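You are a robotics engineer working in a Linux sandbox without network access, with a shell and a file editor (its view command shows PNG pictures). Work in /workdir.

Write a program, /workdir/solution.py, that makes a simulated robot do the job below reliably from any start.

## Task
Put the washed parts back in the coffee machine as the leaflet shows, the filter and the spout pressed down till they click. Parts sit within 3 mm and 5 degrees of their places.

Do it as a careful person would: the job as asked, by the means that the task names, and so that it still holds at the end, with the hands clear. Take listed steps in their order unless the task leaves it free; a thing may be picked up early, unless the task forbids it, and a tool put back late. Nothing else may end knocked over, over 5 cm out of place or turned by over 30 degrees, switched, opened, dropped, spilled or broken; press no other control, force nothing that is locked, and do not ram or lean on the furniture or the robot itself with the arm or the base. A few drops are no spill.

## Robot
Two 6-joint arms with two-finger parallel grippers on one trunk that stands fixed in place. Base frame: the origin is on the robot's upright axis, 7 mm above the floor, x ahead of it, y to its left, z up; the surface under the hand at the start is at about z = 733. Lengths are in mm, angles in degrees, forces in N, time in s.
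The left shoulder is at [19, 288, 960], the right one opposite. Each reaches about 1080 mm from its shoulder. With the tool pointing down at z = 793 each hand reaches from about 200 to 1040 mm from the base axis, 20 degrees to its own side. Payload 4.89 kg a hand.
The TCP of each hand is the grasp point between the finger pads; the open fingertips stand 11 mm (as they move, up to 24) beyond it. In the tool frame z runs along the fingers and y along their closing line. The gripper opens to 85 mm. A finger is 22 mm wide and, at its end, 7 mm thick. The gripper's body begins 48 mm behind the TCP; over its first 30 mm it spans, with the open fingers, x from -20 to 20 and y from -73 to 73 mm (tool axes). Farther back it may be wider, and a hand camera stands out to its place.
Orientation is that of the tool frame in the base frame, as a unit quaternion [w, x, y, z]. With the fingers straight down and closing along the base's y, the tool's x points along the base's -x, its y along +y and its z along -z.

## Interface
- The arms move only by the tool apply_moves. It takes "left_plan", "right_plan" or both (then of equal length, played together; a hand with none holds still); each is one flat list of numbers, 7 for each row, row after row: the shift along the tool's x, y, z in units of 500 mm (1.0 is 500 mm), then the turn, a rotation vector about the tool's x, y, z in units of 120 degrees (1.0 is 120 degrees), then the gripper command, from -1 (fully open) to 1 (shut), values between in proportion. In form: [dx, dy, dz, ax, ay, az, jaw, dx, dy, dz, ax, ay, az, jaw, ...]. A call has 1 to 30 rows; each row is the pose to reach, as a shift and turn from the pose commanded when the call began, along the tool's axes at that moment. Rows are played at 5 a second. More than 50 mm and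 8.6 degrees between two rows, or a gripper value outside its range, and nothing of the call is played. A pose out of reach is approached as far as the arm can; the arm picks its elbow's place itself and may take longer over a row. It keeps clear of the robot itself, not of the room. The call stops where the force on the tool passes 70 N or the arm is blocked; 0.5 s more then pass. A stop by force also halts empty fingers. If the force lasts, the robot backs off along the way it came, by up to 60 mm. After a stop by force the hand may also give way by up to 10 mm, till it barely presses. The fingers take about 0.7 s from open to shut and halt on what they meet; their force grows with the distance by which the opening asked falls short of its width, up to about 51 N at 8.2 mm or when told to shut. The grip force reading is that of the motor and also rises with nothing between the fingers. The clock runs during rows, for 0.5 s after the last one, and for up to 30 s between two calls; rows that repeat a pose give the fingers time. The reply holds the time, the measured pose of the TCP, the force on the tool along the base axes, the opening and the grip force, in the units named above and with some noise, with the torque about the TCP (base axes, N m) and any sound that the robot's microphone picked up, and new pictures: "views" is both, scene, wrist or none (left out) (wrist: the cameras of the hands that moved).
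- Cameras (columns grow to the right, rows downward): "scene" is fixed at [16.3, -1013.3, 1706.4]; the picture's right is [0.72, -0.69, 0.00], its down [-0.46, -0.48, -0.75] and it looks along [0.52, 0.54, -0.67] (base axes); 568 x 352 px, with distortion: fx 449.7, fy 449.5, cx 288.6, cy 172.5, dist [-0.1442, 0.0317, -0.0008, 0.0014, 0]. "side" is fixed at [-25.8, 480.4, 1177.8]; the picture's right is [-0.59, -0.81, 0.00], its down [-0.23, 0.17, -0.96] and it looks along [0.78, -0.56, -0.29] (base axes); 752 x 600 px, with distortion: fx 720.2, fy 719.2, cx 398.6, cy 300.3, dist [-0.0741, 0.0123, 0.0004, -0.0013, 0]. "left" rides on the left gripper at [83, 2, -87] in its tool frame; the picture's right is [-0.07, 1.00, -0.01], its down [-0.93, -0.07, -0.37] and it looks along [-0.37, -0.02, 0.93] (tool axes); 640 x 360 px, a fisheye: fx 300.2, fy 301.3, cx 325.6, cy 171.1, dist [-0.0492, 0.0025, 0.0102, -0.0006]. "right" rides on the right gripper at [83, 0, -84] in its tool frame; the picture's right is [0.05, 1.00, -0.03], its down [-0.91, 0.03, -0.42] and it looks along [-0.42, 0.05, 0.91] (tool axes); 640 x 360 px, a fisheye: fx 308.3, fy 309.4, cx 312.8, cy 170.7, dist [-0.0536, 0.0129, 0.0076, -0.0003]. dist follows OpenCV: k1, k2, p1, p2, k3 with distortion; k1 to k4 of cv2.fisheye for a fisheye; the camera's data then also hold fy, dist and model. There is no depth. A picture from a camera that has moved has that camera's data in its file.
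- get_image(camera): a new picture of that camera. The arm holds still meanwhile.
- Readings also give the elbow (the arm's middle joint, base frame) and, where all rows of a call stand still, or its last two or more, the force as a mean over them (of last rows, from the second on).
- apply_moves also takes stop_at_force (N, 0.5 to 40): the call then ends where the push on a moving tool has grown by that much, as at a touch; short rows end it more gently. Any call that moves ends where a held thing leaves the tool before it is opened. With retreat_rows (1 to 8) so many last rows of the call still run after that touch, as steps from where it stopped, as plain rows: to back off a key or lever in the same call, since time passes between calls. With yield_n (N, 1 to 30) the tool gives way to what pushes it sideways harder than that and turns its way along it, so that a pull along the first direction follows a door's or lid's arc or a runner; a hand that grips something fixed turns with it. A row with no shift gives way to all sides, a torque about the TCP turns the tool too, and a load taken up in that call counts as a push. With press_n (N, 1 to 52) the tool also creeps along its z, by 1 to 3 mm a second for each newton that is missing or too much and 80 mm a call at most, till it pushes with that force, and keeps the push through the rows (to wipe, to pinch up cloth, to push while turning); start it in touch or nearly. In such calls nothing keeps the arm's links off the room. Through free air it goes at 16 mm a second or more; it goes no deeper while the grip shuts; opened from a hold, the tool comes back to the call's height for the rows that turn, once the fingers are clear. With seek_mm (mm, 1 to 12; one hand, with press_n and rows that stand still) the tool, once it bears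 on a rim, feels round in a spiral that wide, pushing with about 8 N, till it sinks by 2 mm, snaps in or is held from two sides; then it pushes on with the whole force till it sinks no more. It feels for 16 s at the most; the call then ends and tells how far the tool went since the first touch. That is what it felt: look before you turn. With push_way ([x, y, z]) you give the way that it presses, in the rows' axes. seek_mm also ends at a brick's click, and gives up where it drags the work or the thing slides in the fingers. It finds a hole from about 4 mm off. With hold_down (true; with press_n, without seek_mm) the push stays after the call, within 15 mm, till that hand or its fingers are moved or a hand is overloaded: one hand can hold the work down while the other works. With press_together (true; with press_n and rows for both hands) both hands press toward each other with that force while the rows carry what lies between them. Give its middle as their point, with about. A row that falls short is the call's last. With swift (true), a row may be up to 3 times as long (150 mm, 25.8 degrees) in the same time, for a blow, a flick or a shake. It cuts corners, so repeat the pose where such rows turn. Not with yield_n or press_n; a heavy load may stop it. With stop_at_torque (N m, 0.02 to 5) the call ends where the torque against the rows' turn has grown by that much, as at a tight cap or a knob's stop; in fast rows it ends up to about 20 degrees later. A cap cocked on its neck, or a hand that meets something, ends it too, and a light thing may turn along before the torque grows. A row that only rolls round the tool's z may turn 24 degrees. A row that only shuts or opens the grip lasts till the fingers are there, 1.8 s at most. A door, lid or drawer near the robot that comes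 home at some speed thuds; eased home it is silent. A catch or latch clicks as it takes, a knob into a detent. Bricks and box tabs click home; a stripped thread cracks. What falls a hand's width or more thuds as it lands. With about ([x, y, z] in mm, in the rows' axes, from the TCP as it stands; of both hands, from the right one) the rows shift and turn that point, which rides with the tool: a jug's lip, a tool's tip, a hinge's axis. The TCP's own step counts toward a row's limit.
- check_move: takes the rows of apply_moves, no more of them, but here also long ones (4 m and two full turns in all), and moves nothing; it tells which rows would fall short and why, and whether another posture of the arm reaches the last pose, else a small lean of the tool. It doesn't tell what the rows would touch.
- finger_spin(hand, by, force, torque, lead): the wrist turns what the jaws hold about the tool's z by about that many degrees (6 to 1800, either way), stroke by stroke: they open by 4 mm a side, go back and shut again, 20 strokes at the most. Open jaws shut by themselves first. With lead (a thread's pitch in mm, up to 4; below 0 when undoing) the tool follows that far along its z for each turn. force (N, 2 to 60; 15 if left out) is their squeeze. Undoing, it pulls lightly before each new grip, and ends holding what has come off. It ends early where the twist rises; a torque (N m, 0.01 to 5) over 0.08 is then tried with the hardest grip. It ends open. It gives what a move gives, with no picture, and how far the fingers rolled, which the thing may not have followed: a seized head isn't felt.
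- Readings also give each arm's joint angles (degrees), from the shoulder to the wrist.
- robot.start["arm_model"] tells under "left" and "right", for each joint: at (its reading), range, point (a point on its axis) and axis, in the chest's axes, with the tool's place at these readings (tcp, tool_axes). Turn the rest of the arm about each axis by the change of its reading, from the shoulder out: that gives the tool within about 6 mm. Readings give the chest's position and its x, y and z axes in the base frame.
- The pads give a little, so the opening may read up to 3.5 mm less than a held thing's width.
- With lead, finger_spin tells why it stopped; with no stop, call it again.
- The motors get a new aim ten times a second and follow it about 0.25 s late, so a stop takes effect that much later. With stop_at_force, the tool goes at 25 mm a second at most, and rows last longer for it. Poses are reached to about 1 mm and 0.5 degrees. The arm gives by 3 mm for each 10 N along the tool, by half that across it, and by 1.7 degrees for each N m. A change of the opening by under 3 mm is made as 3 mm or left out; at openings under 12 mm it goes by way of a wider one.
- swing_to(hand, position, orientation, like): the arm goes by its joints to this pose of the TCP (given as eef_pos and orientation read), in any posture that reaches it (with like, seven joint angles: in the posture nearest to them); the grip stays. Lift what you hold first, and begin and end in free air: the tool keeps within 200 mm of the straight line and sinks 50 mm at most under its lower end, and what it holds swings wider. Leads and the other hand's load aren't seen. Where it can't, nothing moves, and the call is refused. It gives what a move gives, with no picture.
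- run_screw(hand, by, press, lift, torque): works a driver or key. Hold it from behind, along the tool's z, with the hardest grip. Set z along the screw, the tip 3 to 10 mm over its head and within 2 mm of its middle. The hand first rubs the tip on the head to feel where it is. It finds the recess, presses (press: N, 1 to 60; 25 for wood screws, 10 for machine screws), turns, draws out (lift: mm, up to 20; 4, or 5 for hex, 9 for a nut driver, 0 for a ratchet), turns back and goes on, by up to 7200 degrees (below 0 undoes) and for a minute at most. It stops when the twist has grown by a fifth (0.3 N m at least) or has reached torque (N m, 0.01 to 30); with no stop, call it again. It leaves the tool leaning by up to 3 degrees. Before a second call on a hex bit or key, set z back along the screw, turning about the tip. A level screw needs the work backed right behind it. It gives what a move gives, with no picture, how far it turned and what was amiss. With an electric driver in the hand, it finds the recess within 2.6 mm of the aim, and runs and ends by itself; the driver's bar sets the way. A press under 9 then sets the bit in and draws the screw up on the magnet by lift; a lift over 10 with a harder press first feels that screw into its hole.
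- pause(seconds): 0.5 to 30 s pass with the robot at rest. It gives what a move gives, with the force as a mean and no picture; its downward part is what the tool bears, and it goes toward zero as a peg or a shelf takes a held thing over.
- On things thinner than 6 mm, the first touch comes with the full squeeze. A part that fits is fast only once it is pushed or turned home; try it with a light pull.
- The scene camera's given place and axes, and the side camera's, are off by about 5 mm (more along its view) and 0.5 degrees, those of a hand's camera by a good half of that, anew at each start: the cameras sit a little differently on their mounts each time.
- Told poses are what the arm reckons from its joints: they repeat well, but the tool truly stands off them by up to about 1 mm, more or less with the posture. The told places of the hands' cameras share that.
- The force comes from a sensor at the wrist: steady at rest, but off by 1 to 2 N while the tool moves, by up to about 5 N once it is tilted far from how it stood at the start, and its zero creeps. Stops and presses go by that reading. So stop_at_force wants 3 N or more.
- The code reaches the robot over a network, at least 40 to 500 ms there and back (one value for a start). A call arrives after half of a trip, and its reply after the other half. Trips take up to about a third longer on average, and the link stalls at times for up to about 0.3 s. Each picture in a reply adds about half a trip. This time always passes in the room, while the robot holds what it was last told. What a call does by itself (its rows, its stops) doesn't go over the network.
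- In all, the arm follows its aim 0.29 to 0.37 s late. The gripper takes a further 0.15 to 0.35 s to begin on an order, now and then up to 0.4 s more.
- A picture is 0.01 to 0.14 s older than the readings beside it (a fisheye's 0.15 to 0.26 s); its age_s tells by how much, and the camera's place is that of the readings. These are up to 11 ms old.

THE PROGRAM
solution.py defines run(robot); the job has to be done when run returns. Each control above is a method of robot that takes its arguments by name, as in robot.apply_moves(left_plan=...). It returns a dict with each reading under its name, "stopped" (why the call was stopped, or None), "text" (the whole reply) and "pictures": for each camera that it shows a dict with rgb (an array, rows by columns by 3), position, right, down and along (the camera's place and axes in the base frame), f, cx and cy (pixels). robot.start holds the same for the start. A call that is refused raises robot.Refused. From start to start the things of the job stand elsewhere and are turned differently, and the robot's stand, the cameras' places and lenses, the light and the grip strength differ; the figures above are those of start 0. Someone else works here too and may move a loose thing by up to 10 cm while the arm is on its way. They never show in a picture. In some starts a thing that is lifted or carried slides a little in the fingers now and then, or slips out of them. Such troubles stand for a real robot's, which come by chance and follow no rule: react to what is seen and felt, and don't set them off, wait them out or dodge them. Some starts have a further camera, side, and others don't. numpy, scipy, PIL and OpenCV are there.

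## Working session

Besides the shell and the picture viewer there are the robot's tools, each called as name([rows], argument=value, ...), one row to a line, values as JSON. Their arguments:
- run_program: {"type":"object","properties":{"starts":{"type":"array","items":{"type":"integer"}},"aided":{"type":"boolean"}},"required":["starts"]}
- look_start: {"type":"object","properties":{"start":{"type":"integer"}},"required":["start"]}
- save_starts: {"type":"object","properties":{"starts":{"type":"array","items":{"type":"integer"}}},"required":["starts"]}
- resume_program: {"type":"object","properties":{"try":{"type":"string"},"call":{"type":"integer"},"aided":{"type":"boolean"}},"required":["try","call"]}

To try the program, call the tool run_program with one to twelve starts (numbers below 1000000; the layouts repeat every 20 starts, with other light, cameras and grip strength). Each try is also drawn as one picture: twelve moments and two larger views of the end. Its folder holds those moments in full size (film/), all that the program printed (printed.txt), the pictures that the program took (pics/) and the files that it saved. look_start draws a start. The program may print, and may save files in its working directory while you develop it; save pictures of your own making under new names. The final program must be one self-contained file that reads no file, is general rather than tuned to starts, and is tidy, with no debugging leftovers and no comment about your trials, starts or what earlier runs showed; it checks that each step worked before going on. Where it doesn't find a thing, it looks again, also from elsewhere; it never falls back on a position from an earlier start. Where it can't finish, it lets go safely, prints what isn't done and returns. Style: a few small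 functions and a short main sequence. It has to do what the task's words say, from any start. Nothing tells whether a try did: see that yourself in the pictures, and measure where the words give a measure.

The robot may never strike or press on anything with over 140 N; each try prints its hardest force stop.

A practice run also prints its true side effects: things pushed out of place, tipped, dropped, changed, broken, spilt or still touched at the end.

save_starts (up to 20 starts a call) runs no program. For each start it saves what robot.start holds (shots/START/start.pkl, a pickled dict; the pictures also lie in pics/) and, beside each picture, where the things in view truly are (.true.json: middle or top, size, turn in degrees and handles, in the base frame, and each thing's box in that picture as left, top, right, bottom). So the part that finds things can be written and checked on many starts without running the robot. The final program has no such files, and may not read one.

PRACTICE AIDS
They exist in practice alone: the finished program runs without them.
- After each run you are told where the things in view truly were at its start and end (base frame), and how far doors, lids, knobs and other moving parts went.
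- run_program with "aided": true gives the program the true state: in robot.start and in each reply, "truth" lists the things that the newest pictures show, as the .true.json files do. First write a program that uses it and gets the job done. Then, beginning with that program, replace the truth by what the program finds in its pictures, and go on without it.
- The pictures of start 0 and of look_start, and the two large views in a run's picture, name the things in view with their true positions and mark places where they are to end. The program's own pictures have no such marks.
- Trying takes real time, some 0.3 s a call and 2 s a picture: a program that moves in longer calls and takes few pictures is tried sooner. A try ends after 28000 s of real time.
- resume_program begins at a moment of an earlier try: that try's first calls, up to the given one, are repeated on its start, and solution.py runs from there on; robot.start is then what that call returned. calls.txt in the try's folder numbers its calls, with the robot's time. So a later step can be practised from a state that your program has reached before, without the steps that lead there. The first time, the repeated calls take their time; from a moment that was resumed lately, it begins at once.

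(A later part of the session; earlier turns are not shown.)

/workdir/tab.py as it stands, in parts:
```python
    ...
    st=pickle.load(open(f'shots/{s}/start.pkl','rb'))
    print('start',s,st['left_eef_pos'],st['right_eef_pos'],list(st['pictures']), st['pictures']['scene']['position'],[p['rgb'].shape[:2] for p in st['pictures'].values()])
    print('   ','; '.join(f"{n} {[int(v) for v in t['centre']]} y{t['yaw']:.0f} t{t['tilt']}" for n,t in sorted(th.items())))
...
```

View /workdir/pics/all_scene.png

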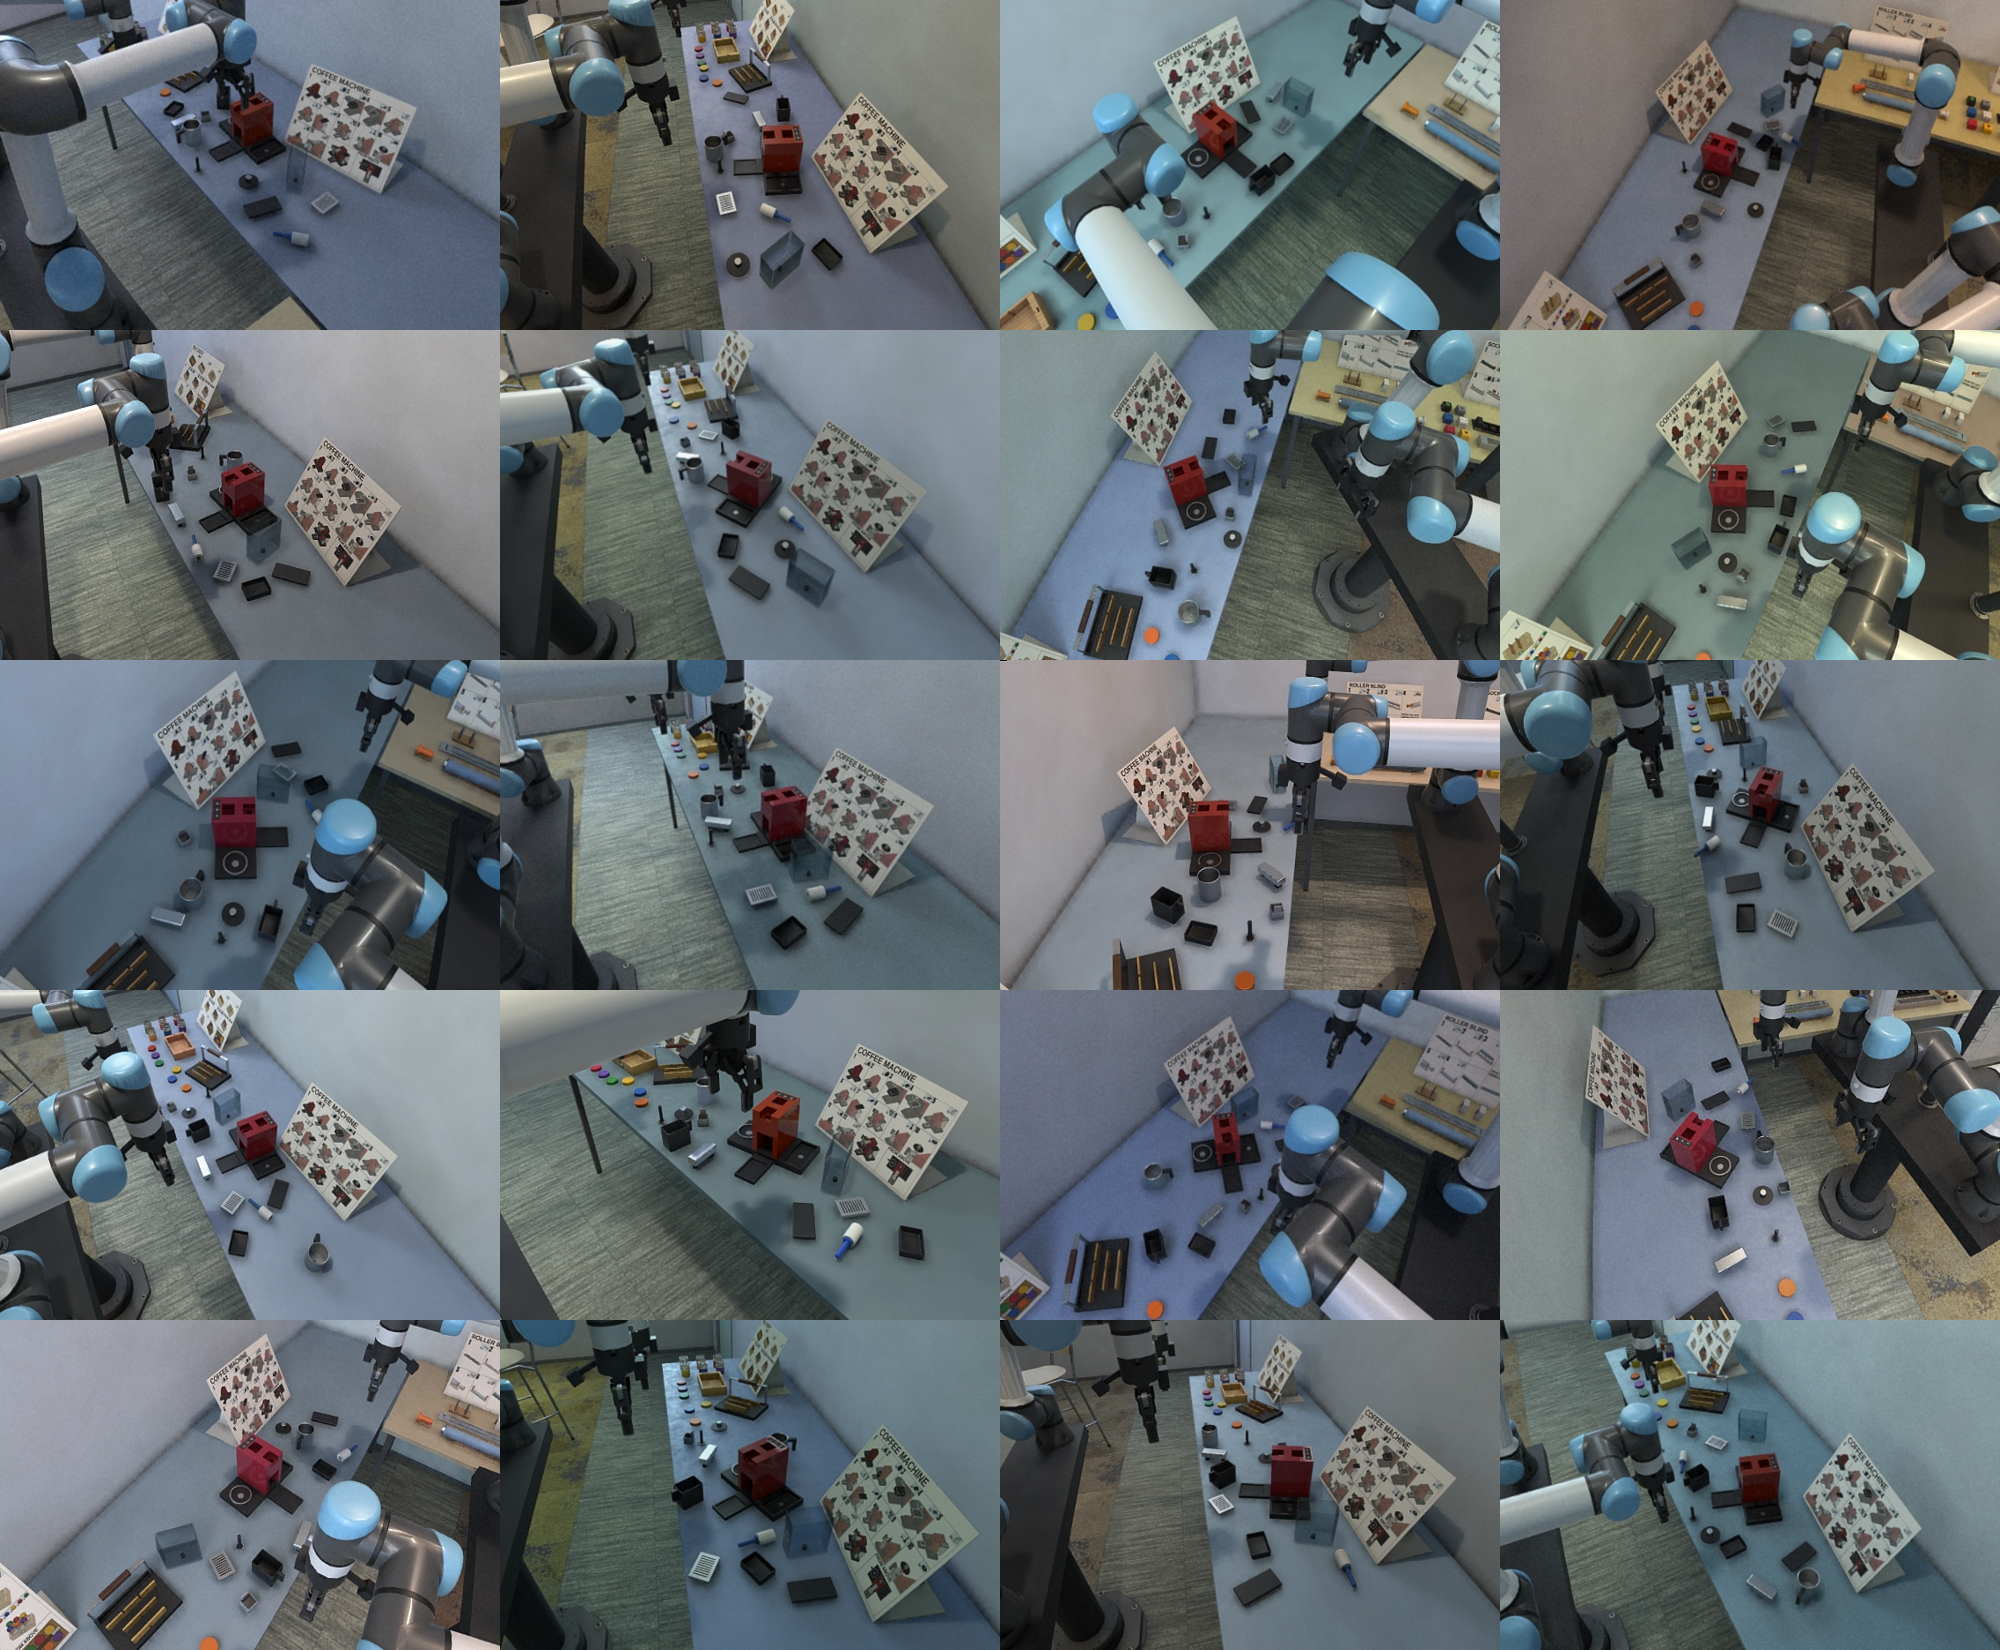

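```bash
mkdir -p /workdir/dev && cd /workdir/dev && cat > base.py <<'E'
import numpy as np, cv2, pickle, os, sys, time
from scipy.spatial.transform import Rotation as Rot

def rot(axis, deg):
    a = np.eye(3)['xyz'.index(axis)] if isinstance(axis, str) else np.asarray(axis, float) / np.linalg.norm(axis)
    return Rot.from_rotvec(a * np.radians(deg)).as_matrix()
def pose(R=np.eye(3), p=(0, 0, 0)):
    T = np.eye(4); T[:3, :3] = R; T[:3, 3] = p; return T
inv = np.linalg.inv
DOWN = np.diag([-1., 1, -1])
SIGN = {'left': 1, 'right': -1}

def ik(hand, T, chest=(0, 0, 960)):
    s = SIGN[hand]
    M = np.diag([1., s, 1])
    R = M @ T[:3, :3] @ DOWN @ M
    p = M @ (T[:3, 3] - chest) - [60, 420, 0]
    w = p + 242 * R[:, 2]
    r = np.hypot(w[0], w[1])
    if r < 140: return None
    az = np.arctan2(w[1], w[0]) + np.arcsin(134 / r)
    R1 = rot('z', -np.degrees(az)) @ R
    b = np.arcsin(-R1[1, 2]); a = np.arctan2(R1[0, 2], R1[2, 2]); c = np.arctan2(R1[1, 0], R1[1, 1])
    u = np.sqrt(r * r - 134 ** 2) - 100 * np.cos(a); v = w[2] + 100 * np.sin(a)
    ce = (u * u + v * v - 425 ** 2 - 392 ** 2) / (2 * 425 * 392)
    if abs(ce) > 1: return None
    e = np.arccos(ce)
    sh = np.arctan2(u, v) - np.arctan2(392 * np.sin(e), 425 + 392 * np.cos(e))
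    return np.degrees([-az, sh, 0, e, sh + e - a, b + np.pi / 2, c])

def read_pose(r, hand):
    w, x, y, z = r[hand + '_orientation']
    return pose(Rot.from_quat([x, y, z, w]).as_matrix(), r[hand + '_eef_pos'])

def project(c, P):
    Q = (np.asarray(P, float) - c['position']) @ np.array([c['right'], c['down'], c['along']]).T
    d = c['dist']
    if c['model'] == 'fisheye':
        r = np.hypot(Q[..., 0], Q[..., 1]) + 1e-9
        t = np.arctan2(r, Q[..., 2]); t2 = t * t
        k = t * (1 + t2 * (d[0] + t2 * (d[1] + t2 * (d[2] + t2 * d[3])))) / r
        return np.stack([c['cx'] + c['f'] * k * Q[..., 0], c['cy'] + c['fy'] * k * Q[..., 1]], -1)
    x = Q[..., 0] / Q[..., 2]; y = Q[..., 1] / Q[..., 2]; r2 = x * x + y * y
    k = 1 + r2 * (d[0] + r2 * (d[1] + r2 * d[4]))
    return np.stack([c['cx'] + c['f'] * (x * k + 2 * d[2] * x * y + d[3] * (r2 + 2 * x * x)),
                     c['cy'] + c['fy'] * (y * k + d[2] * (r2 + 2 * y * y) + 2 * d[3] * x * y)], -1)

def ray(c, uv):
    uv = np.asarray(uv, float); d = c['dist']
    x = (uv[..., 0] - c['cx']) / c['f']; y = (uv[..., 1] - c['cy']) / c['fy']
    if c['model'] == 'fisheye':
        td = np.hypot(x, y) + 1e-9; t = td.copy()
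        for _ in range(12):
            t2 = t * t; t = td / (1 + t2 * (d[0] + t2 * (d[1] + t2 * (d[2] + t2 * d[3]))))
        v = np.stack([x / td * np.sin(t), y / td * np.sin(t), np.cos(t)], -1)
    else:
        K = np.array([[c['f'], 0, c['cx']], [0, c['fy'], c['cy']], [0, 0, 1]])
        n = cv2.undistortPoints(uv.reshape(-1, 1, 2), K, np.array(d, float)).reshape(uv.shape)
        v = np.concatenate([n, np.ones(n.shape[:-1] + (1,))], -1); v /= np.linalg.norm(v, axis=-1, keepdims=True)
    return v @ np.array([c['right'], c['down'], c['along']])

def on_plane(c, uv, z):
    v = ray(c, uv); p = np.asarray(c['position'], float)
    return p + v * ((z - p[2]) / v[..., 2])[..., None]

def cam_pose(c):
    return pose(Rot.from_matrix(np.array([c['right'], c['down'], c['along']]).T).as_matrix(), c['position'])

class Arm:
    def __init__(s, robot, hand):
        s.robot, s.hand = robot, hand
        s.r = robot.start
        s.T = read_pose(s.r, hand); s.jaw = -1 if s.r[hand + '_grip_width'] > 84 else 1
        pic = s.r['pictures'].get(hand) or robot.get_image(camera=hand)['pictures'][hand]
        s.cam = inv(s.T) @ cam_pose(pic)
    def rows(s, Ts, step, turn):
        out = []; A = s.T
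        for B in Ts:
            rv = Rot.from_matrix(A[:3, :3].T @ B[:3, :3]).as_rotvec()
            n = max(1, int(np.ceil(max(np.linalg.norm(B[:3, 3] - A[:3, 3]) / step, np.degrees(np.linalg.norm(rv)) / turn))))
            for i in range(1, n + 1):
                out.append(pose(A[:3, :3] @ Rot.from_rotvec(rv * i / n).as_matrix(), A[:3, 3] + (B[:3, 3] - A[:3, 3]) * i / n))
            A = B
        return out
    def go(s, *Ts, step=45, turn=8, jaw=None, **kw):
        if jaw is not None: s.jaw = jaw
        rows = s.rows(Ts, step, turn)
        while rows:
            part, rows = rows[:30], rows[30:]
            plan = []
            for B in part:
                D = inv(s.T) @ B
                plan += list(D[:3, 3] / 500) + list(np.degrees(Rot.from_matrix(D[:3, :3]).as_rotvec()) / 120) + [s.jaw]
            k = dict(kw)
            if rows: k.pop('views', None)
            s.r = s.robot.apply_moves(**{s.hand + '_plan': [float(v) for v in plan]}, **k)
            s.T = part[-1]
            M = read_pose(s.r, s.hand)
            if s.r['stopped']:
                print('STOP', s.r['stopped']); s.T = M; break
        return s.r
    def view(s, eye, target, up):
        z = np.subtract(target, eye).astype(float); z /= np.linalg.norm(z)
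        x = np.cross(z, up); x /= np.linalg.norm(x)
        return pose(np.array([x, np.cross(z, x), z]).T, eye) @ inv(s.cam)
E
cat > t0.py <<'E'
from base import *
st=pickle.load(open('../shots/0/start.pkl','rb'))
for h in SIGN: print(ik(h,read_pose(st,h)).round(1), st[h+'_joint angles'])
P=st['pictures']
def tri(obs):
    A=np.zeros((3,3));b=np.zeros(3)
    for c,uv in obs:
        v=ray(c,uv);M=np.eye(3)-np.outer(v,v);A+=M;b+=M@c['position']
    return np.linalg.solve(A,b)
print(tri([(P['scene'],(352,69)),(P['side'],(339,183))]))
print(tri([(P['scene'],(474,114)),(P['side'],(493,168))]))
print(on_plane(P['scene'],(433,220),733),on_plane(P['scene'],(324,164),733))
for s in range(20):
    st=pickle.load(open(f'../shots/{s}/start.pkl','rb'))
    print(s,st['chest position'],st['arm_model']['left']['point'][0],[ (inv(read_pose(st,h))@cam_pose(st['pictures'][h]))[:3,2:].T.round(2).tolist() for h in SIGN], st['pictures']['left']['f'])
E
python3 t0.py
```

```text
[ 17.3   9.1   0.   93.1 102.1  90.   17.3] [17.3, 9.1, 0.0, 93.1, 102.1, 90.0, 17.3]
[-4.2  6.5  0.  85.  91.5 90.  -4.2] [-4.2, 6.5, 0.0, 85.0, 91.5, 90.0, -4.2]
[1090.48881835 -202.38143677  993.58058119]
[1138.66910746 -623.08303271  994.61971754]
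[ 933.07900471 -676.33432672  733.        ] [ 887.32476589 -280.74540968  733.        ]
0 [0.0, -0.1, 960.1] [60.0, 420.0, 0.0] [[[-0.37, -0.02, 0.93], [81.5, 1.9, -86.9]], [[-0.42, 0.05, 0.91], [84.0, -0.6, -83.7]]] 300.2
1 [0.1, -0.0, 959.9] [60.0, 420.0, 0.0] [[[-0.46, 0.0, 0.89], [80.8, 1.04, -81.3]], [[-0.49, 0.03, 0.87], [76.9, -1.4, -83.7]]] 298.0
2 [-0.3, 0.1, 960.0] [60.0, 420.0, 0.0] [[[-0.38, -0.06, 0.92], [72.59, 5.35, -80.2]], [[-0.43, -0.05, 0.9], [78.0, -0.2, -82.8]]] 299.1
3 [0.1, -0.1, 960.0] [60.0, 420.0, 0.0] [[[-0.5, 0.07, 0.86], [73.99, 3.25, -84.2]], [[-0.5, 0.02, 0.87], [76.6, -3.77, -84.69]]] 303.1
4 [0.1, -0.1, 959.8] [60.0, 420.0, 0.0] [[[-0.46, 0.01, 0.89], [76.7, -1.8, -83.6]], [[-0.5, 0.06, 0.87], [76.6, 1.95, -84.4]]] 267.2
5 [-0.1, -0.0, 960.2] [60.0, 420.0, 0.0] [[[-0.41, -0.05, 0.91], [83.36, -6.27, -86.53]], [[-0.49, -0.07, 0.87], [78.35, -6.24, -85.76]]] 290.6
6 [-0.0, 0.0, 959.9] [60.0, 420.0, 0.0] [[[-0.4, -0.07, 0.91], [78.43, 4.86, -81.46]], [[-0.41, -0.06, 0.91], [77.63, -6.1, -84.76]]] 284.3
7 [0.1, -0.0, 959.9] [60.0, 420.0, 0.0] [[[-0.4, 0.05, 0.92], [77.9, -1.5, -85.7]], [[-0.39, 0.01, 0.92], [82.24, -4.1, -80.86]]] 295.3
8 [0.1, 0.0, 960.1] [60.0, 420.0, 0.0] [[[-0.4, 0.0, 0.92], [73.4, -4.9, -81.2]], [[-0.45, 0.01, 0.89], [81.1, -0.54, -84.6]]] 305.8
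9 [0.1, -0.1, 960.0] [60.0, 420.0, 0.0] [[[-0.39, 0.05, 0.92], [78.34, -5.66, -81.55]], [[-0.45, -0.04, 0.89], [83.92, -4.87, -83.07]]] 307.7
10 [-0.1, -0.1, 960.1] [60.0, 420.0, 0.0] [[[-0.48, 0.0, 0.87], [82.8, -3.2, -84.7]], [[-0.35, -0.06, 0.93], [77.73, 5.5, -85.46]]] 288.7
11 [-0.2, 0.0, 960.0] [60.0, 420.0, 0.0] [[[-0.41, 0.07, 0.91], [77.6, 5.6, -80.6]], [[-0.5, 0.06, 0.86], [82.2, -4.9, -84.2]]] 308.7
12 [-0.1, 0.0, 959.9] [60.0, 420.0, 0.0] [[[-0.37, 0.04, 0.93], [79.3, -3.0, -80.4]], [[-0.42, -0.05, 0.91], [79.67, 2.4, -84.34]]] 278.4
13 [0.1, 0.1, 960.1] [60.0, 420.0, 0.0] [[[-0.47, -0.01, 0.88], [73.3, 4.4, -82.7]], [[-0.48, -0.03, 0.88], [85.6, -0.7, -84.3]]] 309.7
14 [0.1, -0.0, 959.8] [60.0, 420.0, 0.0] [[[-0.5, 0.02, 0.87], [73.0, 5.0, -81.6]], [[-0.43, -0.07, 0.9], [83.74, -4.5, -80.87]]] 305.4
15 [0.0, -0.1, 959.7] [60.0, 420.0, 0.0] [[[-0.4, -0.01, 0.91], [81.9, -4.9, -83.8]], [[-0.45, 0.07, 0.89], [80.33, -4.6, -84.16]]] 291.1
16 [-0.0, 0.2, 960.1] [60.0, 420.0, 0.0] [[[-0.5, 0.07, 0.86], [72.6, 4.7, -81.5]], [[-0.37, 0.01, 0.93], [76.86, 0.5, -82.15]]] 315.0
17 [-0.1, -0.0, 960.0] [60.0, 420.0, 0.0] [[[-0.42, -0.06, 0.91], [80.1, -0.77, -85.5]], [[-0.38, -0.05, 0.92], [78.6, -3.0, -82.2]]] 304.0
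18 [0.2, 0.1, 960.1] [60.0, 420.0, 0.0] [[[-0.36, -0.03, 0.93], [81.3, 3.5, -87.0]], [[-0.49, 0.01, 0.87], [80.1, 5.4, -84.8]]] 306.3
19 [-0.0, -0.1, 960.0] [60.0, 420.0, 0.0] [[[-0.47, 0.02, 0.88], [78.67, -6.6, -84.54]], [[-0.42, 0.07, 0.91], [77.7, -1.0, -81.2]]] 290.7
```

```bash
cd /workdir/dev && cat > e1.py <<'E'
def run(robot):
    print(os.getcwd(), os.listdir('.'), os.path.exists('/workdir/dev/base.py'))
    print(robot.start.get('truth'))
    a = Arm(robot, 'right')
    C = np.array([1012, -440, 863.]); n = np.array([-0.79, -0.09, 0.61]); r = np.array([0.114, -0.993, 0]); u = np.cross(n, r)
    u *= np.sign(u[2])
    pics = []
    for dx, dy, d in [(0, 20, 260), (-130, 80, 190), (0, 80, 190), (130, 80, 190), (130, -50, 190), (0, -50, 190), (-130, -50, 200)]:
        t = C + dx * r + dy * u
        T = a.view(t + d * n, t, -u)
        print(T[:3, 3].round(), ik('right', T))
        r_ = a.go(T, T, views='wrist')
        print(r_['text'])
        pics.append(r_['pictures']['right'])
    print(r_.keys(), r_.get('truth'))
    pickle.dump(pics, open('pics.pkl', 'wb'))
E
cat base.py e1.py > ../solution.py
```

```text
(no output)
```

run_program(starts=[0], aided=true)

```text
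start 0: the program ran to its end; ended at 13 s after 7 calls; force stops 0; side effects: none; picture: runs/003_start0/film.png
truly, at the start (base frame, mm): capsule bin middle [942.0, 127.0, 767.0], turned -46.0 degrees; drip tray middle [763.0, 252.0, 744.0], turned -70.0 degrees; cup grid middle [817.0, -532.0, 741.0], turned 84.0 degrees; water tank middle [828.0, -393.0, 796.0], turned -56.0 degrees; tank lid middle [657.0, -397.0, 741.0], turned 66.0 degrees; milk frother jug middle [684.0, 35.0, 773.0], turned -7.0 degrees; frother whisk middle [612.0, -113.0, 766.0], turned -9.0 degrees; frother lid middle [704.0, -281.0, 748.0], turned 121.0 degrees; capsule holder middle [824.0, 107.0, 759.0], turned 56.0 degrees; water filter middle [631.0, -544.0, 750.0], turned 121.0 degrees; coffee spout middle [727.0, 128.0, 754.0], turned 82.0 degrees
truly, at the end (base frame, mm): capsule bin middle [942.0, 127.0, 767.0], turned -46.0 degrees; drip tray middle [763.0, 252.0, 744.0], turned -70.0 degrees; cup grid middle [817.0, -532.0, 741.0], turned 84.0 degrees; water tank middle [828.0, -393.0, 796.0], turned -56.0 degrees; tank lid middle [657.0, -397.0, 741.0], turned 66.0 degrees; milk frother jug middle [684.0, 35.0, 773.0], turned -7.0 degrees; frother whisk middle [612.0, -113.0, 766.0], turned -9.0 degrees; frother lid middle [704.0, -281.0, 748.0], turned 121.0 degrees; capsule holder middle [824.0, 107.0, 759.0], turned 56.0 degrees; water filter middle [631.0, -544.0, 750.0], turned 121.0 degrees; coffee spout middle [727.0, 128.0, 754.0], turned 82.0 degrees; coffee machine leaflet middle [1069.0, -422.0, 866.0], turned -85.0 degrees; coffee machine middle [821.0, -105.0, 814.0], turned -99.0 degrees
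2, -431.0, 1255.9]
right joints allow a turn about the tool's z of: [180.0, -170.0]
chest position: [0.0, -0.1, 960.1]
chest axes: [[1.0, 0.0001, 0.0], [-0.0001, 1.0, 0.0], [0.0, 0.0, 1.0]]
dict_keys(['stopped', 'text', 'time', 'left_eef_pos', 'left_orientation', 'left_contact_force', 'left_moment', 'left_grip_width', 'left_grip_force', 'left_joint angles', 'left_elbow', 'right_eef_pos', 'right_orientation', 'right_contact_force', 'right_moment', 'right_grip_width', 'right_grip_force', 'right_joint angles', 'right_elbow', "right joints allow a turn about the tool's z of", 'chest position', 'chest axes', 'truth', 'pictures']) [{'name': 'capsule bin', 'centre': [942.0, 127.0, 767.0], 'size': [55.0, 101.0, 68.0], 'yaw': -46.0, 'tilt': 0, 'foot_top_z': [733.0, 801.0]}, {'name': 'drip tray', 'centre': [763.0, 252.0, 744.0], 'size': [58.0, 82.0, 22.0], 'yaw': -70.0, 'tilt': 0, 'foot_top_z': [733.0, 755.0]}, {'name': 'cup grid', 'centre': [817.0, -532.0, 741.0], 'size': [58.0, 82.0, 15.0], 'yaw': 84.0, 'tilt': 0, 'foot_top_z': [733.0, 748.0]}, {'name': 'water tank', 'centre': [828.0, -393.0, 796.0], 'size': [58.0, 118.0, 125.0], 'yaw': -56.0, 'tilt': 0, 'foot_top_z': [733.0, 858.0]}, {'name': 'tank lid', 'centre': [657.0, -397.0, 741.0], 'size': [58.0, 118.0, 15.0], 'yaw': 66.0, 'tilt': 0, 'foot_top_z': [733.0, 748.0]}, {'name': 'milk frother jug', 'centre': [684.0, 35.0, 773.0], 'size': [103.0, 70.0, 80.0], 'yaw': -7.0, 'tilt': 0, 'foot_top_z': [733.0, 813.0]}, {'name': 'frother whisk', 'centre': [612.0, -113.0, 766.0], 'size': [33.0, 33.0, 66.0], 'yaw': -9.0, 'tilt': 0, 'foot_top_z': [733.0, 799.0]}, {'name': 'frother lid', 'centre': [704.0, -281.0, 748.0], 'size': [72.0, 72.0, 30.0], 'yaw': 121.0, 'tilt': 0, 'foot_top_z': [733.0, 763.0]}, {'name': 'capsule holder', 'centre':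 [824.0, 107.0, 759.0], 'size': [38.0, 38.0, 52.0], 'yaw': 56.0, 'tilt': 0, 'foot_top_z': [733.0, 785.0]}, {'name': 'water filter', 'centre': [631.0, -544.0, 750.0], 'size': [34.0, 34.0, 108.0], 'yaw': 121.0, 'tilt': 90, 'foot_top_z': [733.0, 767.0]}, {'name': 'coffee spout', 'centre': [727.0, 128.0, 754.0], 'size': [36.0, 101.0, 42.0], 'yaw': 82.0, 'tilt': 0, 'foot_top_z': [733.0, 775.0]}, {'name': 'coffee machine leaflet', 'centre': [1069.0, -422.0, 866.0], 'size': [420.0, 193.0, 265.0], 'yaw': -85.0, 'tilt': 0, 'foot_top_z': [733.0, 999.0]}, {'name': 'coffee machine', 'centre': [821.0, -105.0, 814.0], 'size': [277.0, 248.0, 162.0], 'yaw': -99.0, 'tilt': 0, 'foot_top_z': [733.0, 895.0]}]
```

```bash
cd /workdir/runs/003_start0; ls -R . | head -60; cut -c1-250 printed.txt | head -30; cat calls.txt | cut -c1-200
```

```text
.:
calls.txt
film
film.png
pics
pics.pkl
printed.txt
solution.py

./film:
00_0s.png
01_0s.png
02_6s.png
03_6s.png
04_6s.png
05_6s.png
06_11s.png
07_11s.png
08_11s.png
09_11s.png
10_13s.png
11_13s.png

./pics:
000_left.json
000_left.png
000_right.json
000_right.png
000_scene.json
000_scene.png
000_side.json
000_side.png
001_right.json
001_right.png
002_right.json
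002_right.png
003_right.json
003_right.png
005_right.json
005_right.png
006_right.json
006_right.png
007_right.json
007_right.png
009_right.json
009_right.png
/workdir/runs/003_start0 ['.link', 'solution.py', 'printed.txt', 'pics'] True
[{'name': 'capsule bin', 'centre': [942.0, 127.0, 767.0], 'size': [55.0, 101.0, 68.0], 'yaw': -46.0, 'tilt': 0, 'foot_top_z': [733.0, 801.0]}, {'name': 'drip tray', 'centre': [763.0, 252.0, 744.0], 'size': [58.0, 82.0, 22.0], 'yaw': -70.0, 'tilt': 0,
[ 932. -456. 1002.] [-13.1640607   41.63319107   0.          64.03467565 132.34783632
  82.97856757 -14.51100714]
time: 2.8
left_eef_pos: [545.5, 128.7, 1055.4]
left_orientation: [0.0, 0.0, 1.0, 0.0]
left_contact_force: [0.0, 0.3, -0.4]
left_moment: [-0.06, 0.0, 0.0]
left_grip_width: 85.3
left_grip_force: 0.0
left_joint angles: [17.3, 9.1, 0.0, 93.1, 102.1, 90.0, 17.3]
left_elbow: [122.0, 393.1, 1380.2]
right_eef_pos: [931.7, -456.3, 1001.8]
right_orientation: [0.237, -0.027, 0.971, 0.004]
right_contact_force: [0.7, 0.8, 1.3]
right_moment: [-0.12, 0.16, -0.01]
right_grip_width: 85.3
right_grip_force: 0.1
right_joint angles: [-13.2, 41.7, 0.0, 63.9, 132.0, 82.8, -14.8]
right_elbow: [337.0, -477.9, 1277.0]
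right joints allow a turn about the tool's z of: [190.0, -160.0]
chest position: [0.0, -0.1, 960.1]
chest axes: [[1.0, 0.0, 0.0001], [0.0, 1.0, 0.0], [-0.0001, 0.0, 1.0]]
[1009. -316. 1007.] [ -2.37341661  55.88875442   0.          37.4404719  120.77798036
  87.89986098  -4.87434382]
time: 4.7
left_eef_pos: [545.4, 129.1, 1055.3]
left_orientation: [0.0, -0.001, 1.0, 0.0]
left_contact_force: [0.0, 0.2, -0.8]
1 2.8 s apply_moves
2 4.7 s apply_moves
3 6.3 s apply_moves
4 8.1 s apply_moves
5 9.7 s apply_moves
6 11.3 s apply_moves
7 13.1 s apply_moves
```

View /workdir/runs/003_start0/film.png

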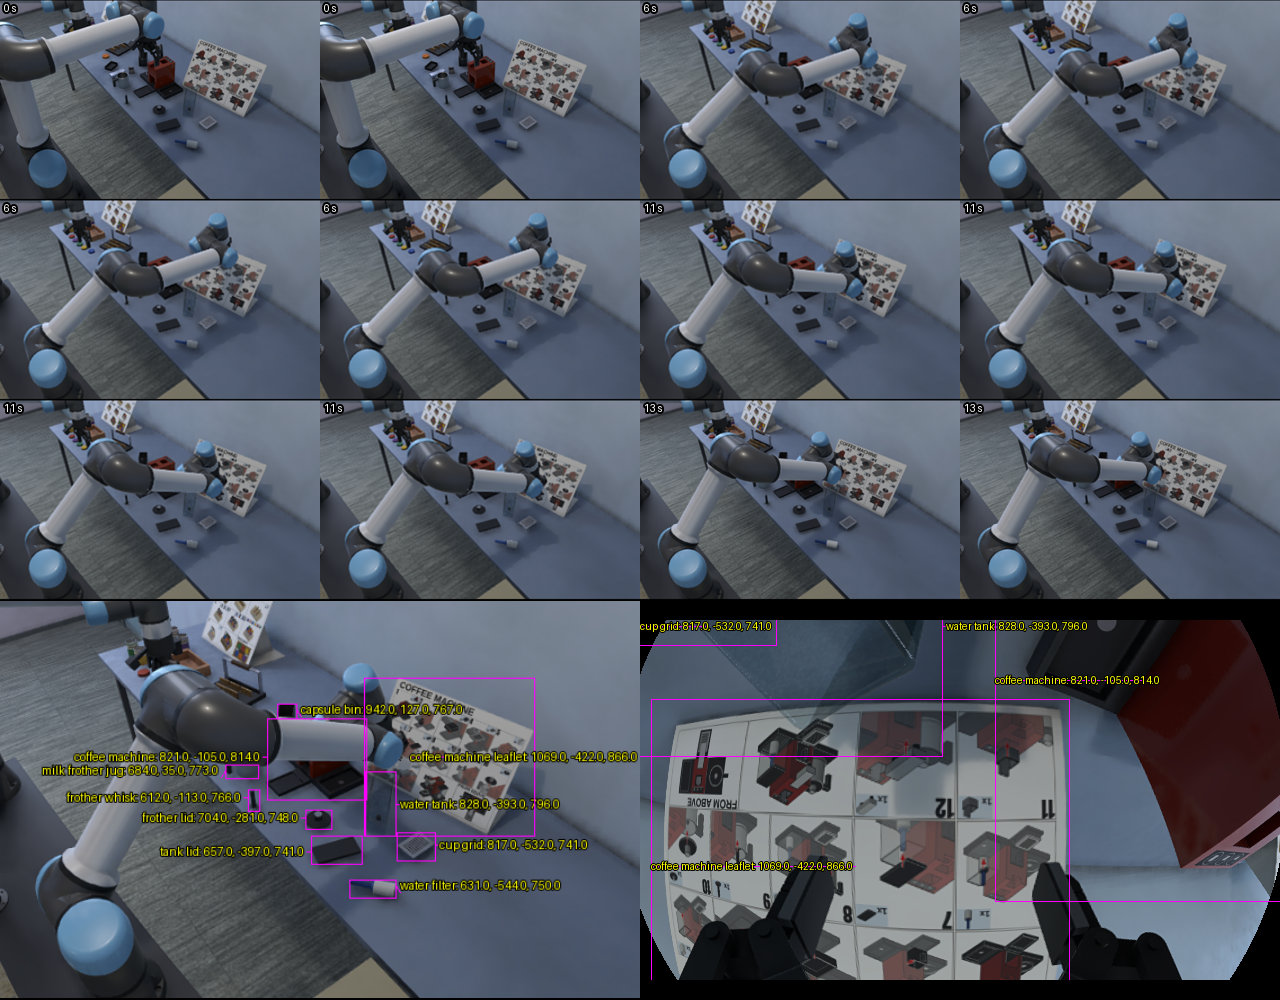

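```bash
cd /workdir/dev && cat > t1.py <<'E'
from base import *
pics=pickle.load(open('../runs/003_start0/pics.pkl','rb'))
from scipy.optimize import minimize
r=rot('z',-85)[:,0]; back=rot('z',-85)[:,1]
def grid(off,lean,res=1.):
    O=np.array([1069,-422,733.])+back*off; u=back*np.sin(np.radians(lean))+np.array([0,0,np.cos(np.radians(lean))])
    X,Y=np.meshgrid(np.arange(-215,215,res),np.arange(330,-5,-res))
    return O+X[...,None]*r+Y[...,None]*u
def rect(c,G):
    uv=project(c,G).astype(np.float32); return cv2.remap(c['rgb'],uv[...,0],uv[...,1],cv2.INTER_CUBIC)
def cost(x):
    G=grid(*x,3.); I=np.array([rect(c,G).mean(-1) for c in pics]); I[I<30]=np.nan
    return np.nanmean(np.abs(I[0]-I[1:]))
best=min((cost((o,l)),o,l) for o in range(-110,-80,3) for l in range(24,40,2)); print(best)
res=minimize(cost,best[1:],method='Nelder-Mead'); print(res.x,res.fun)
E
python3 t1.py
```

```text
(np.float64(30.711232422571335), -104, 30)
[-105.11558774   30.26513821] 30.598218751736788
```

```bash
cd /workdir/dev && cat > e1.py <<'E'
def run(robot):
    a = Arm(robot, 'right')
    r=rot('z',-85)[:,0]; back=rot('z',-85)[:,1]
    O=np.array([1069,-422,733.])-back*97; u=back*.5+[0,0,.866]; n=np.cross(r,u)
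    pics = []
    t=O+200*u; a.go(a.view(t+250*n,t,-u))
    for j,dy in enumerate((225,140,55)):
      for dx in (-164,-82,0,82,164)[::1-2*(j%2)]:
        t = O + dx * r + dy * u
        e = t + 135 * n + (25 if j==2 else 0)*u
        T = a.view(e, t+(25+20*(j==2))*u, -u)
        r_ = a.go(T, T, T, views='wrist')
        pics.append((dx,dy,r_['pictures']['right']))
    pickle.dump(pics, open('pics.pkl', 'wb'))
E
cat base.py e1.py > ../solution.py
```

```text
(no output)
```

run_program(starts=[0], aided=true)

```text
start 0: the program ran to its end; ended at 31 s after 16 calls; force stops 0; side effects: none; picture: runs/004_start0/film.png
truly, at the start (base frame, mm): capsule bin middle [942.0, 127.0, 767.0], turned -46.0 degrees; drip tray middle [763.0, 252.0, 744.0], turned -70.0 degrees; cup grid middle [817.0, -532.0, 741.0], turned 84.0 degrees; water tank middle [828.0, -393.0, 796.0], turned -56.0 degrees; tank lid middle [657.0, -397.0, 741.0], turned 66.0 degrees; milk frother jug middle [684.0, 35.0, 773.0], turned -7.0 degrees; frother whisk middle [612.0, -113.0, 766.0], turned -9.0 degrees; frother lid middle [704.0, -281.0, 748.0], turned 121.0 degrees; capsule holder middle [824.0, 107.0, 759.0], turned 56.0 degrees; water filter middle [631.0, -544.0, 750.0], turned 121.0 degrees; coffee spout middle [727.0, 128.0, 754.0], turned 82.0 degrees
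truly, at the end (base frame, mm): capsule bin middle [942.0, 127.0, 767.0], turned -46.0 degrees; drip tray middle [763.0, 252.0, 744.0], turned -70.0 degrees; cup grid middle [817.0, -532.0, 741.0], turned 84.0 degrees; water tank middle [828.0, -393.0, 796.0], turned -56.0 degrees; tank lid middle [657.0, -397.0, 741.0], turned 66.0 degrees; milk frother jug middle [684.0, 35.0, 773.0], turned -7.0 degrees; frother whisk middle [612.0, -113.0, 766.0], turned -9.0 degrees; frother lid middle [704.0, -281.0, 748.0], turned 121.0 degrees; capsule holder middle [824.0, 107.0, 759.0], turned 56.0 degrees; water filter middle [631.0, -544.0, 750.0], turned 121.0 degrees; coffee spout middle [727.0, 128.0, 754.0], turned 82.0 degrees; coffee machine leaflet middle [1069.0, -422.0, 866.0], turned -85.0 degrees
```

```bash
cd /workdir/dev && cat > t1.py <<'E'
from base import *
pics=pickle.load(open('../runs/004_start0/pics.pkl','rb'))
r=rot('z',-85)[:,0]; back=rot('z',-85)[:,1]
O=np.array([1069,-422,733.])-back*97; u=back*.5+[0,0,.866]
pics.sort(key=lambda p:(-p[1],p[0]))
out=[]
for dx,dy,c in pics:
    X,Y=np.meshgrid(np.arange(-48,48,.2)+dx,np.arange(52,-52,-.2)+dy)
    uv=project(c,O+X[...,None]*r+Y[...,None]*u).astype(np.float32)
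    im=cv2.remap(c['rgb'],uv[...,0],uv[...,1],cv2.INTER_CUBIC)
    out.append((255*(im/im.max())**.7).astype(np.uint8)[...,::-1])
out.append(out[-1]*0)
cv2.imwrite('../pics/leaf1.png',np.vstack([np.hstack(out[:4]),np.hstack(out[4:8])]))
cv2.imwrite('../pics/leaf2.png',np.vstack([np.hstack(out[8:12]),np.hstack(out[12:16])]))
E
python3 t1.py
```

```text
(no output)
```

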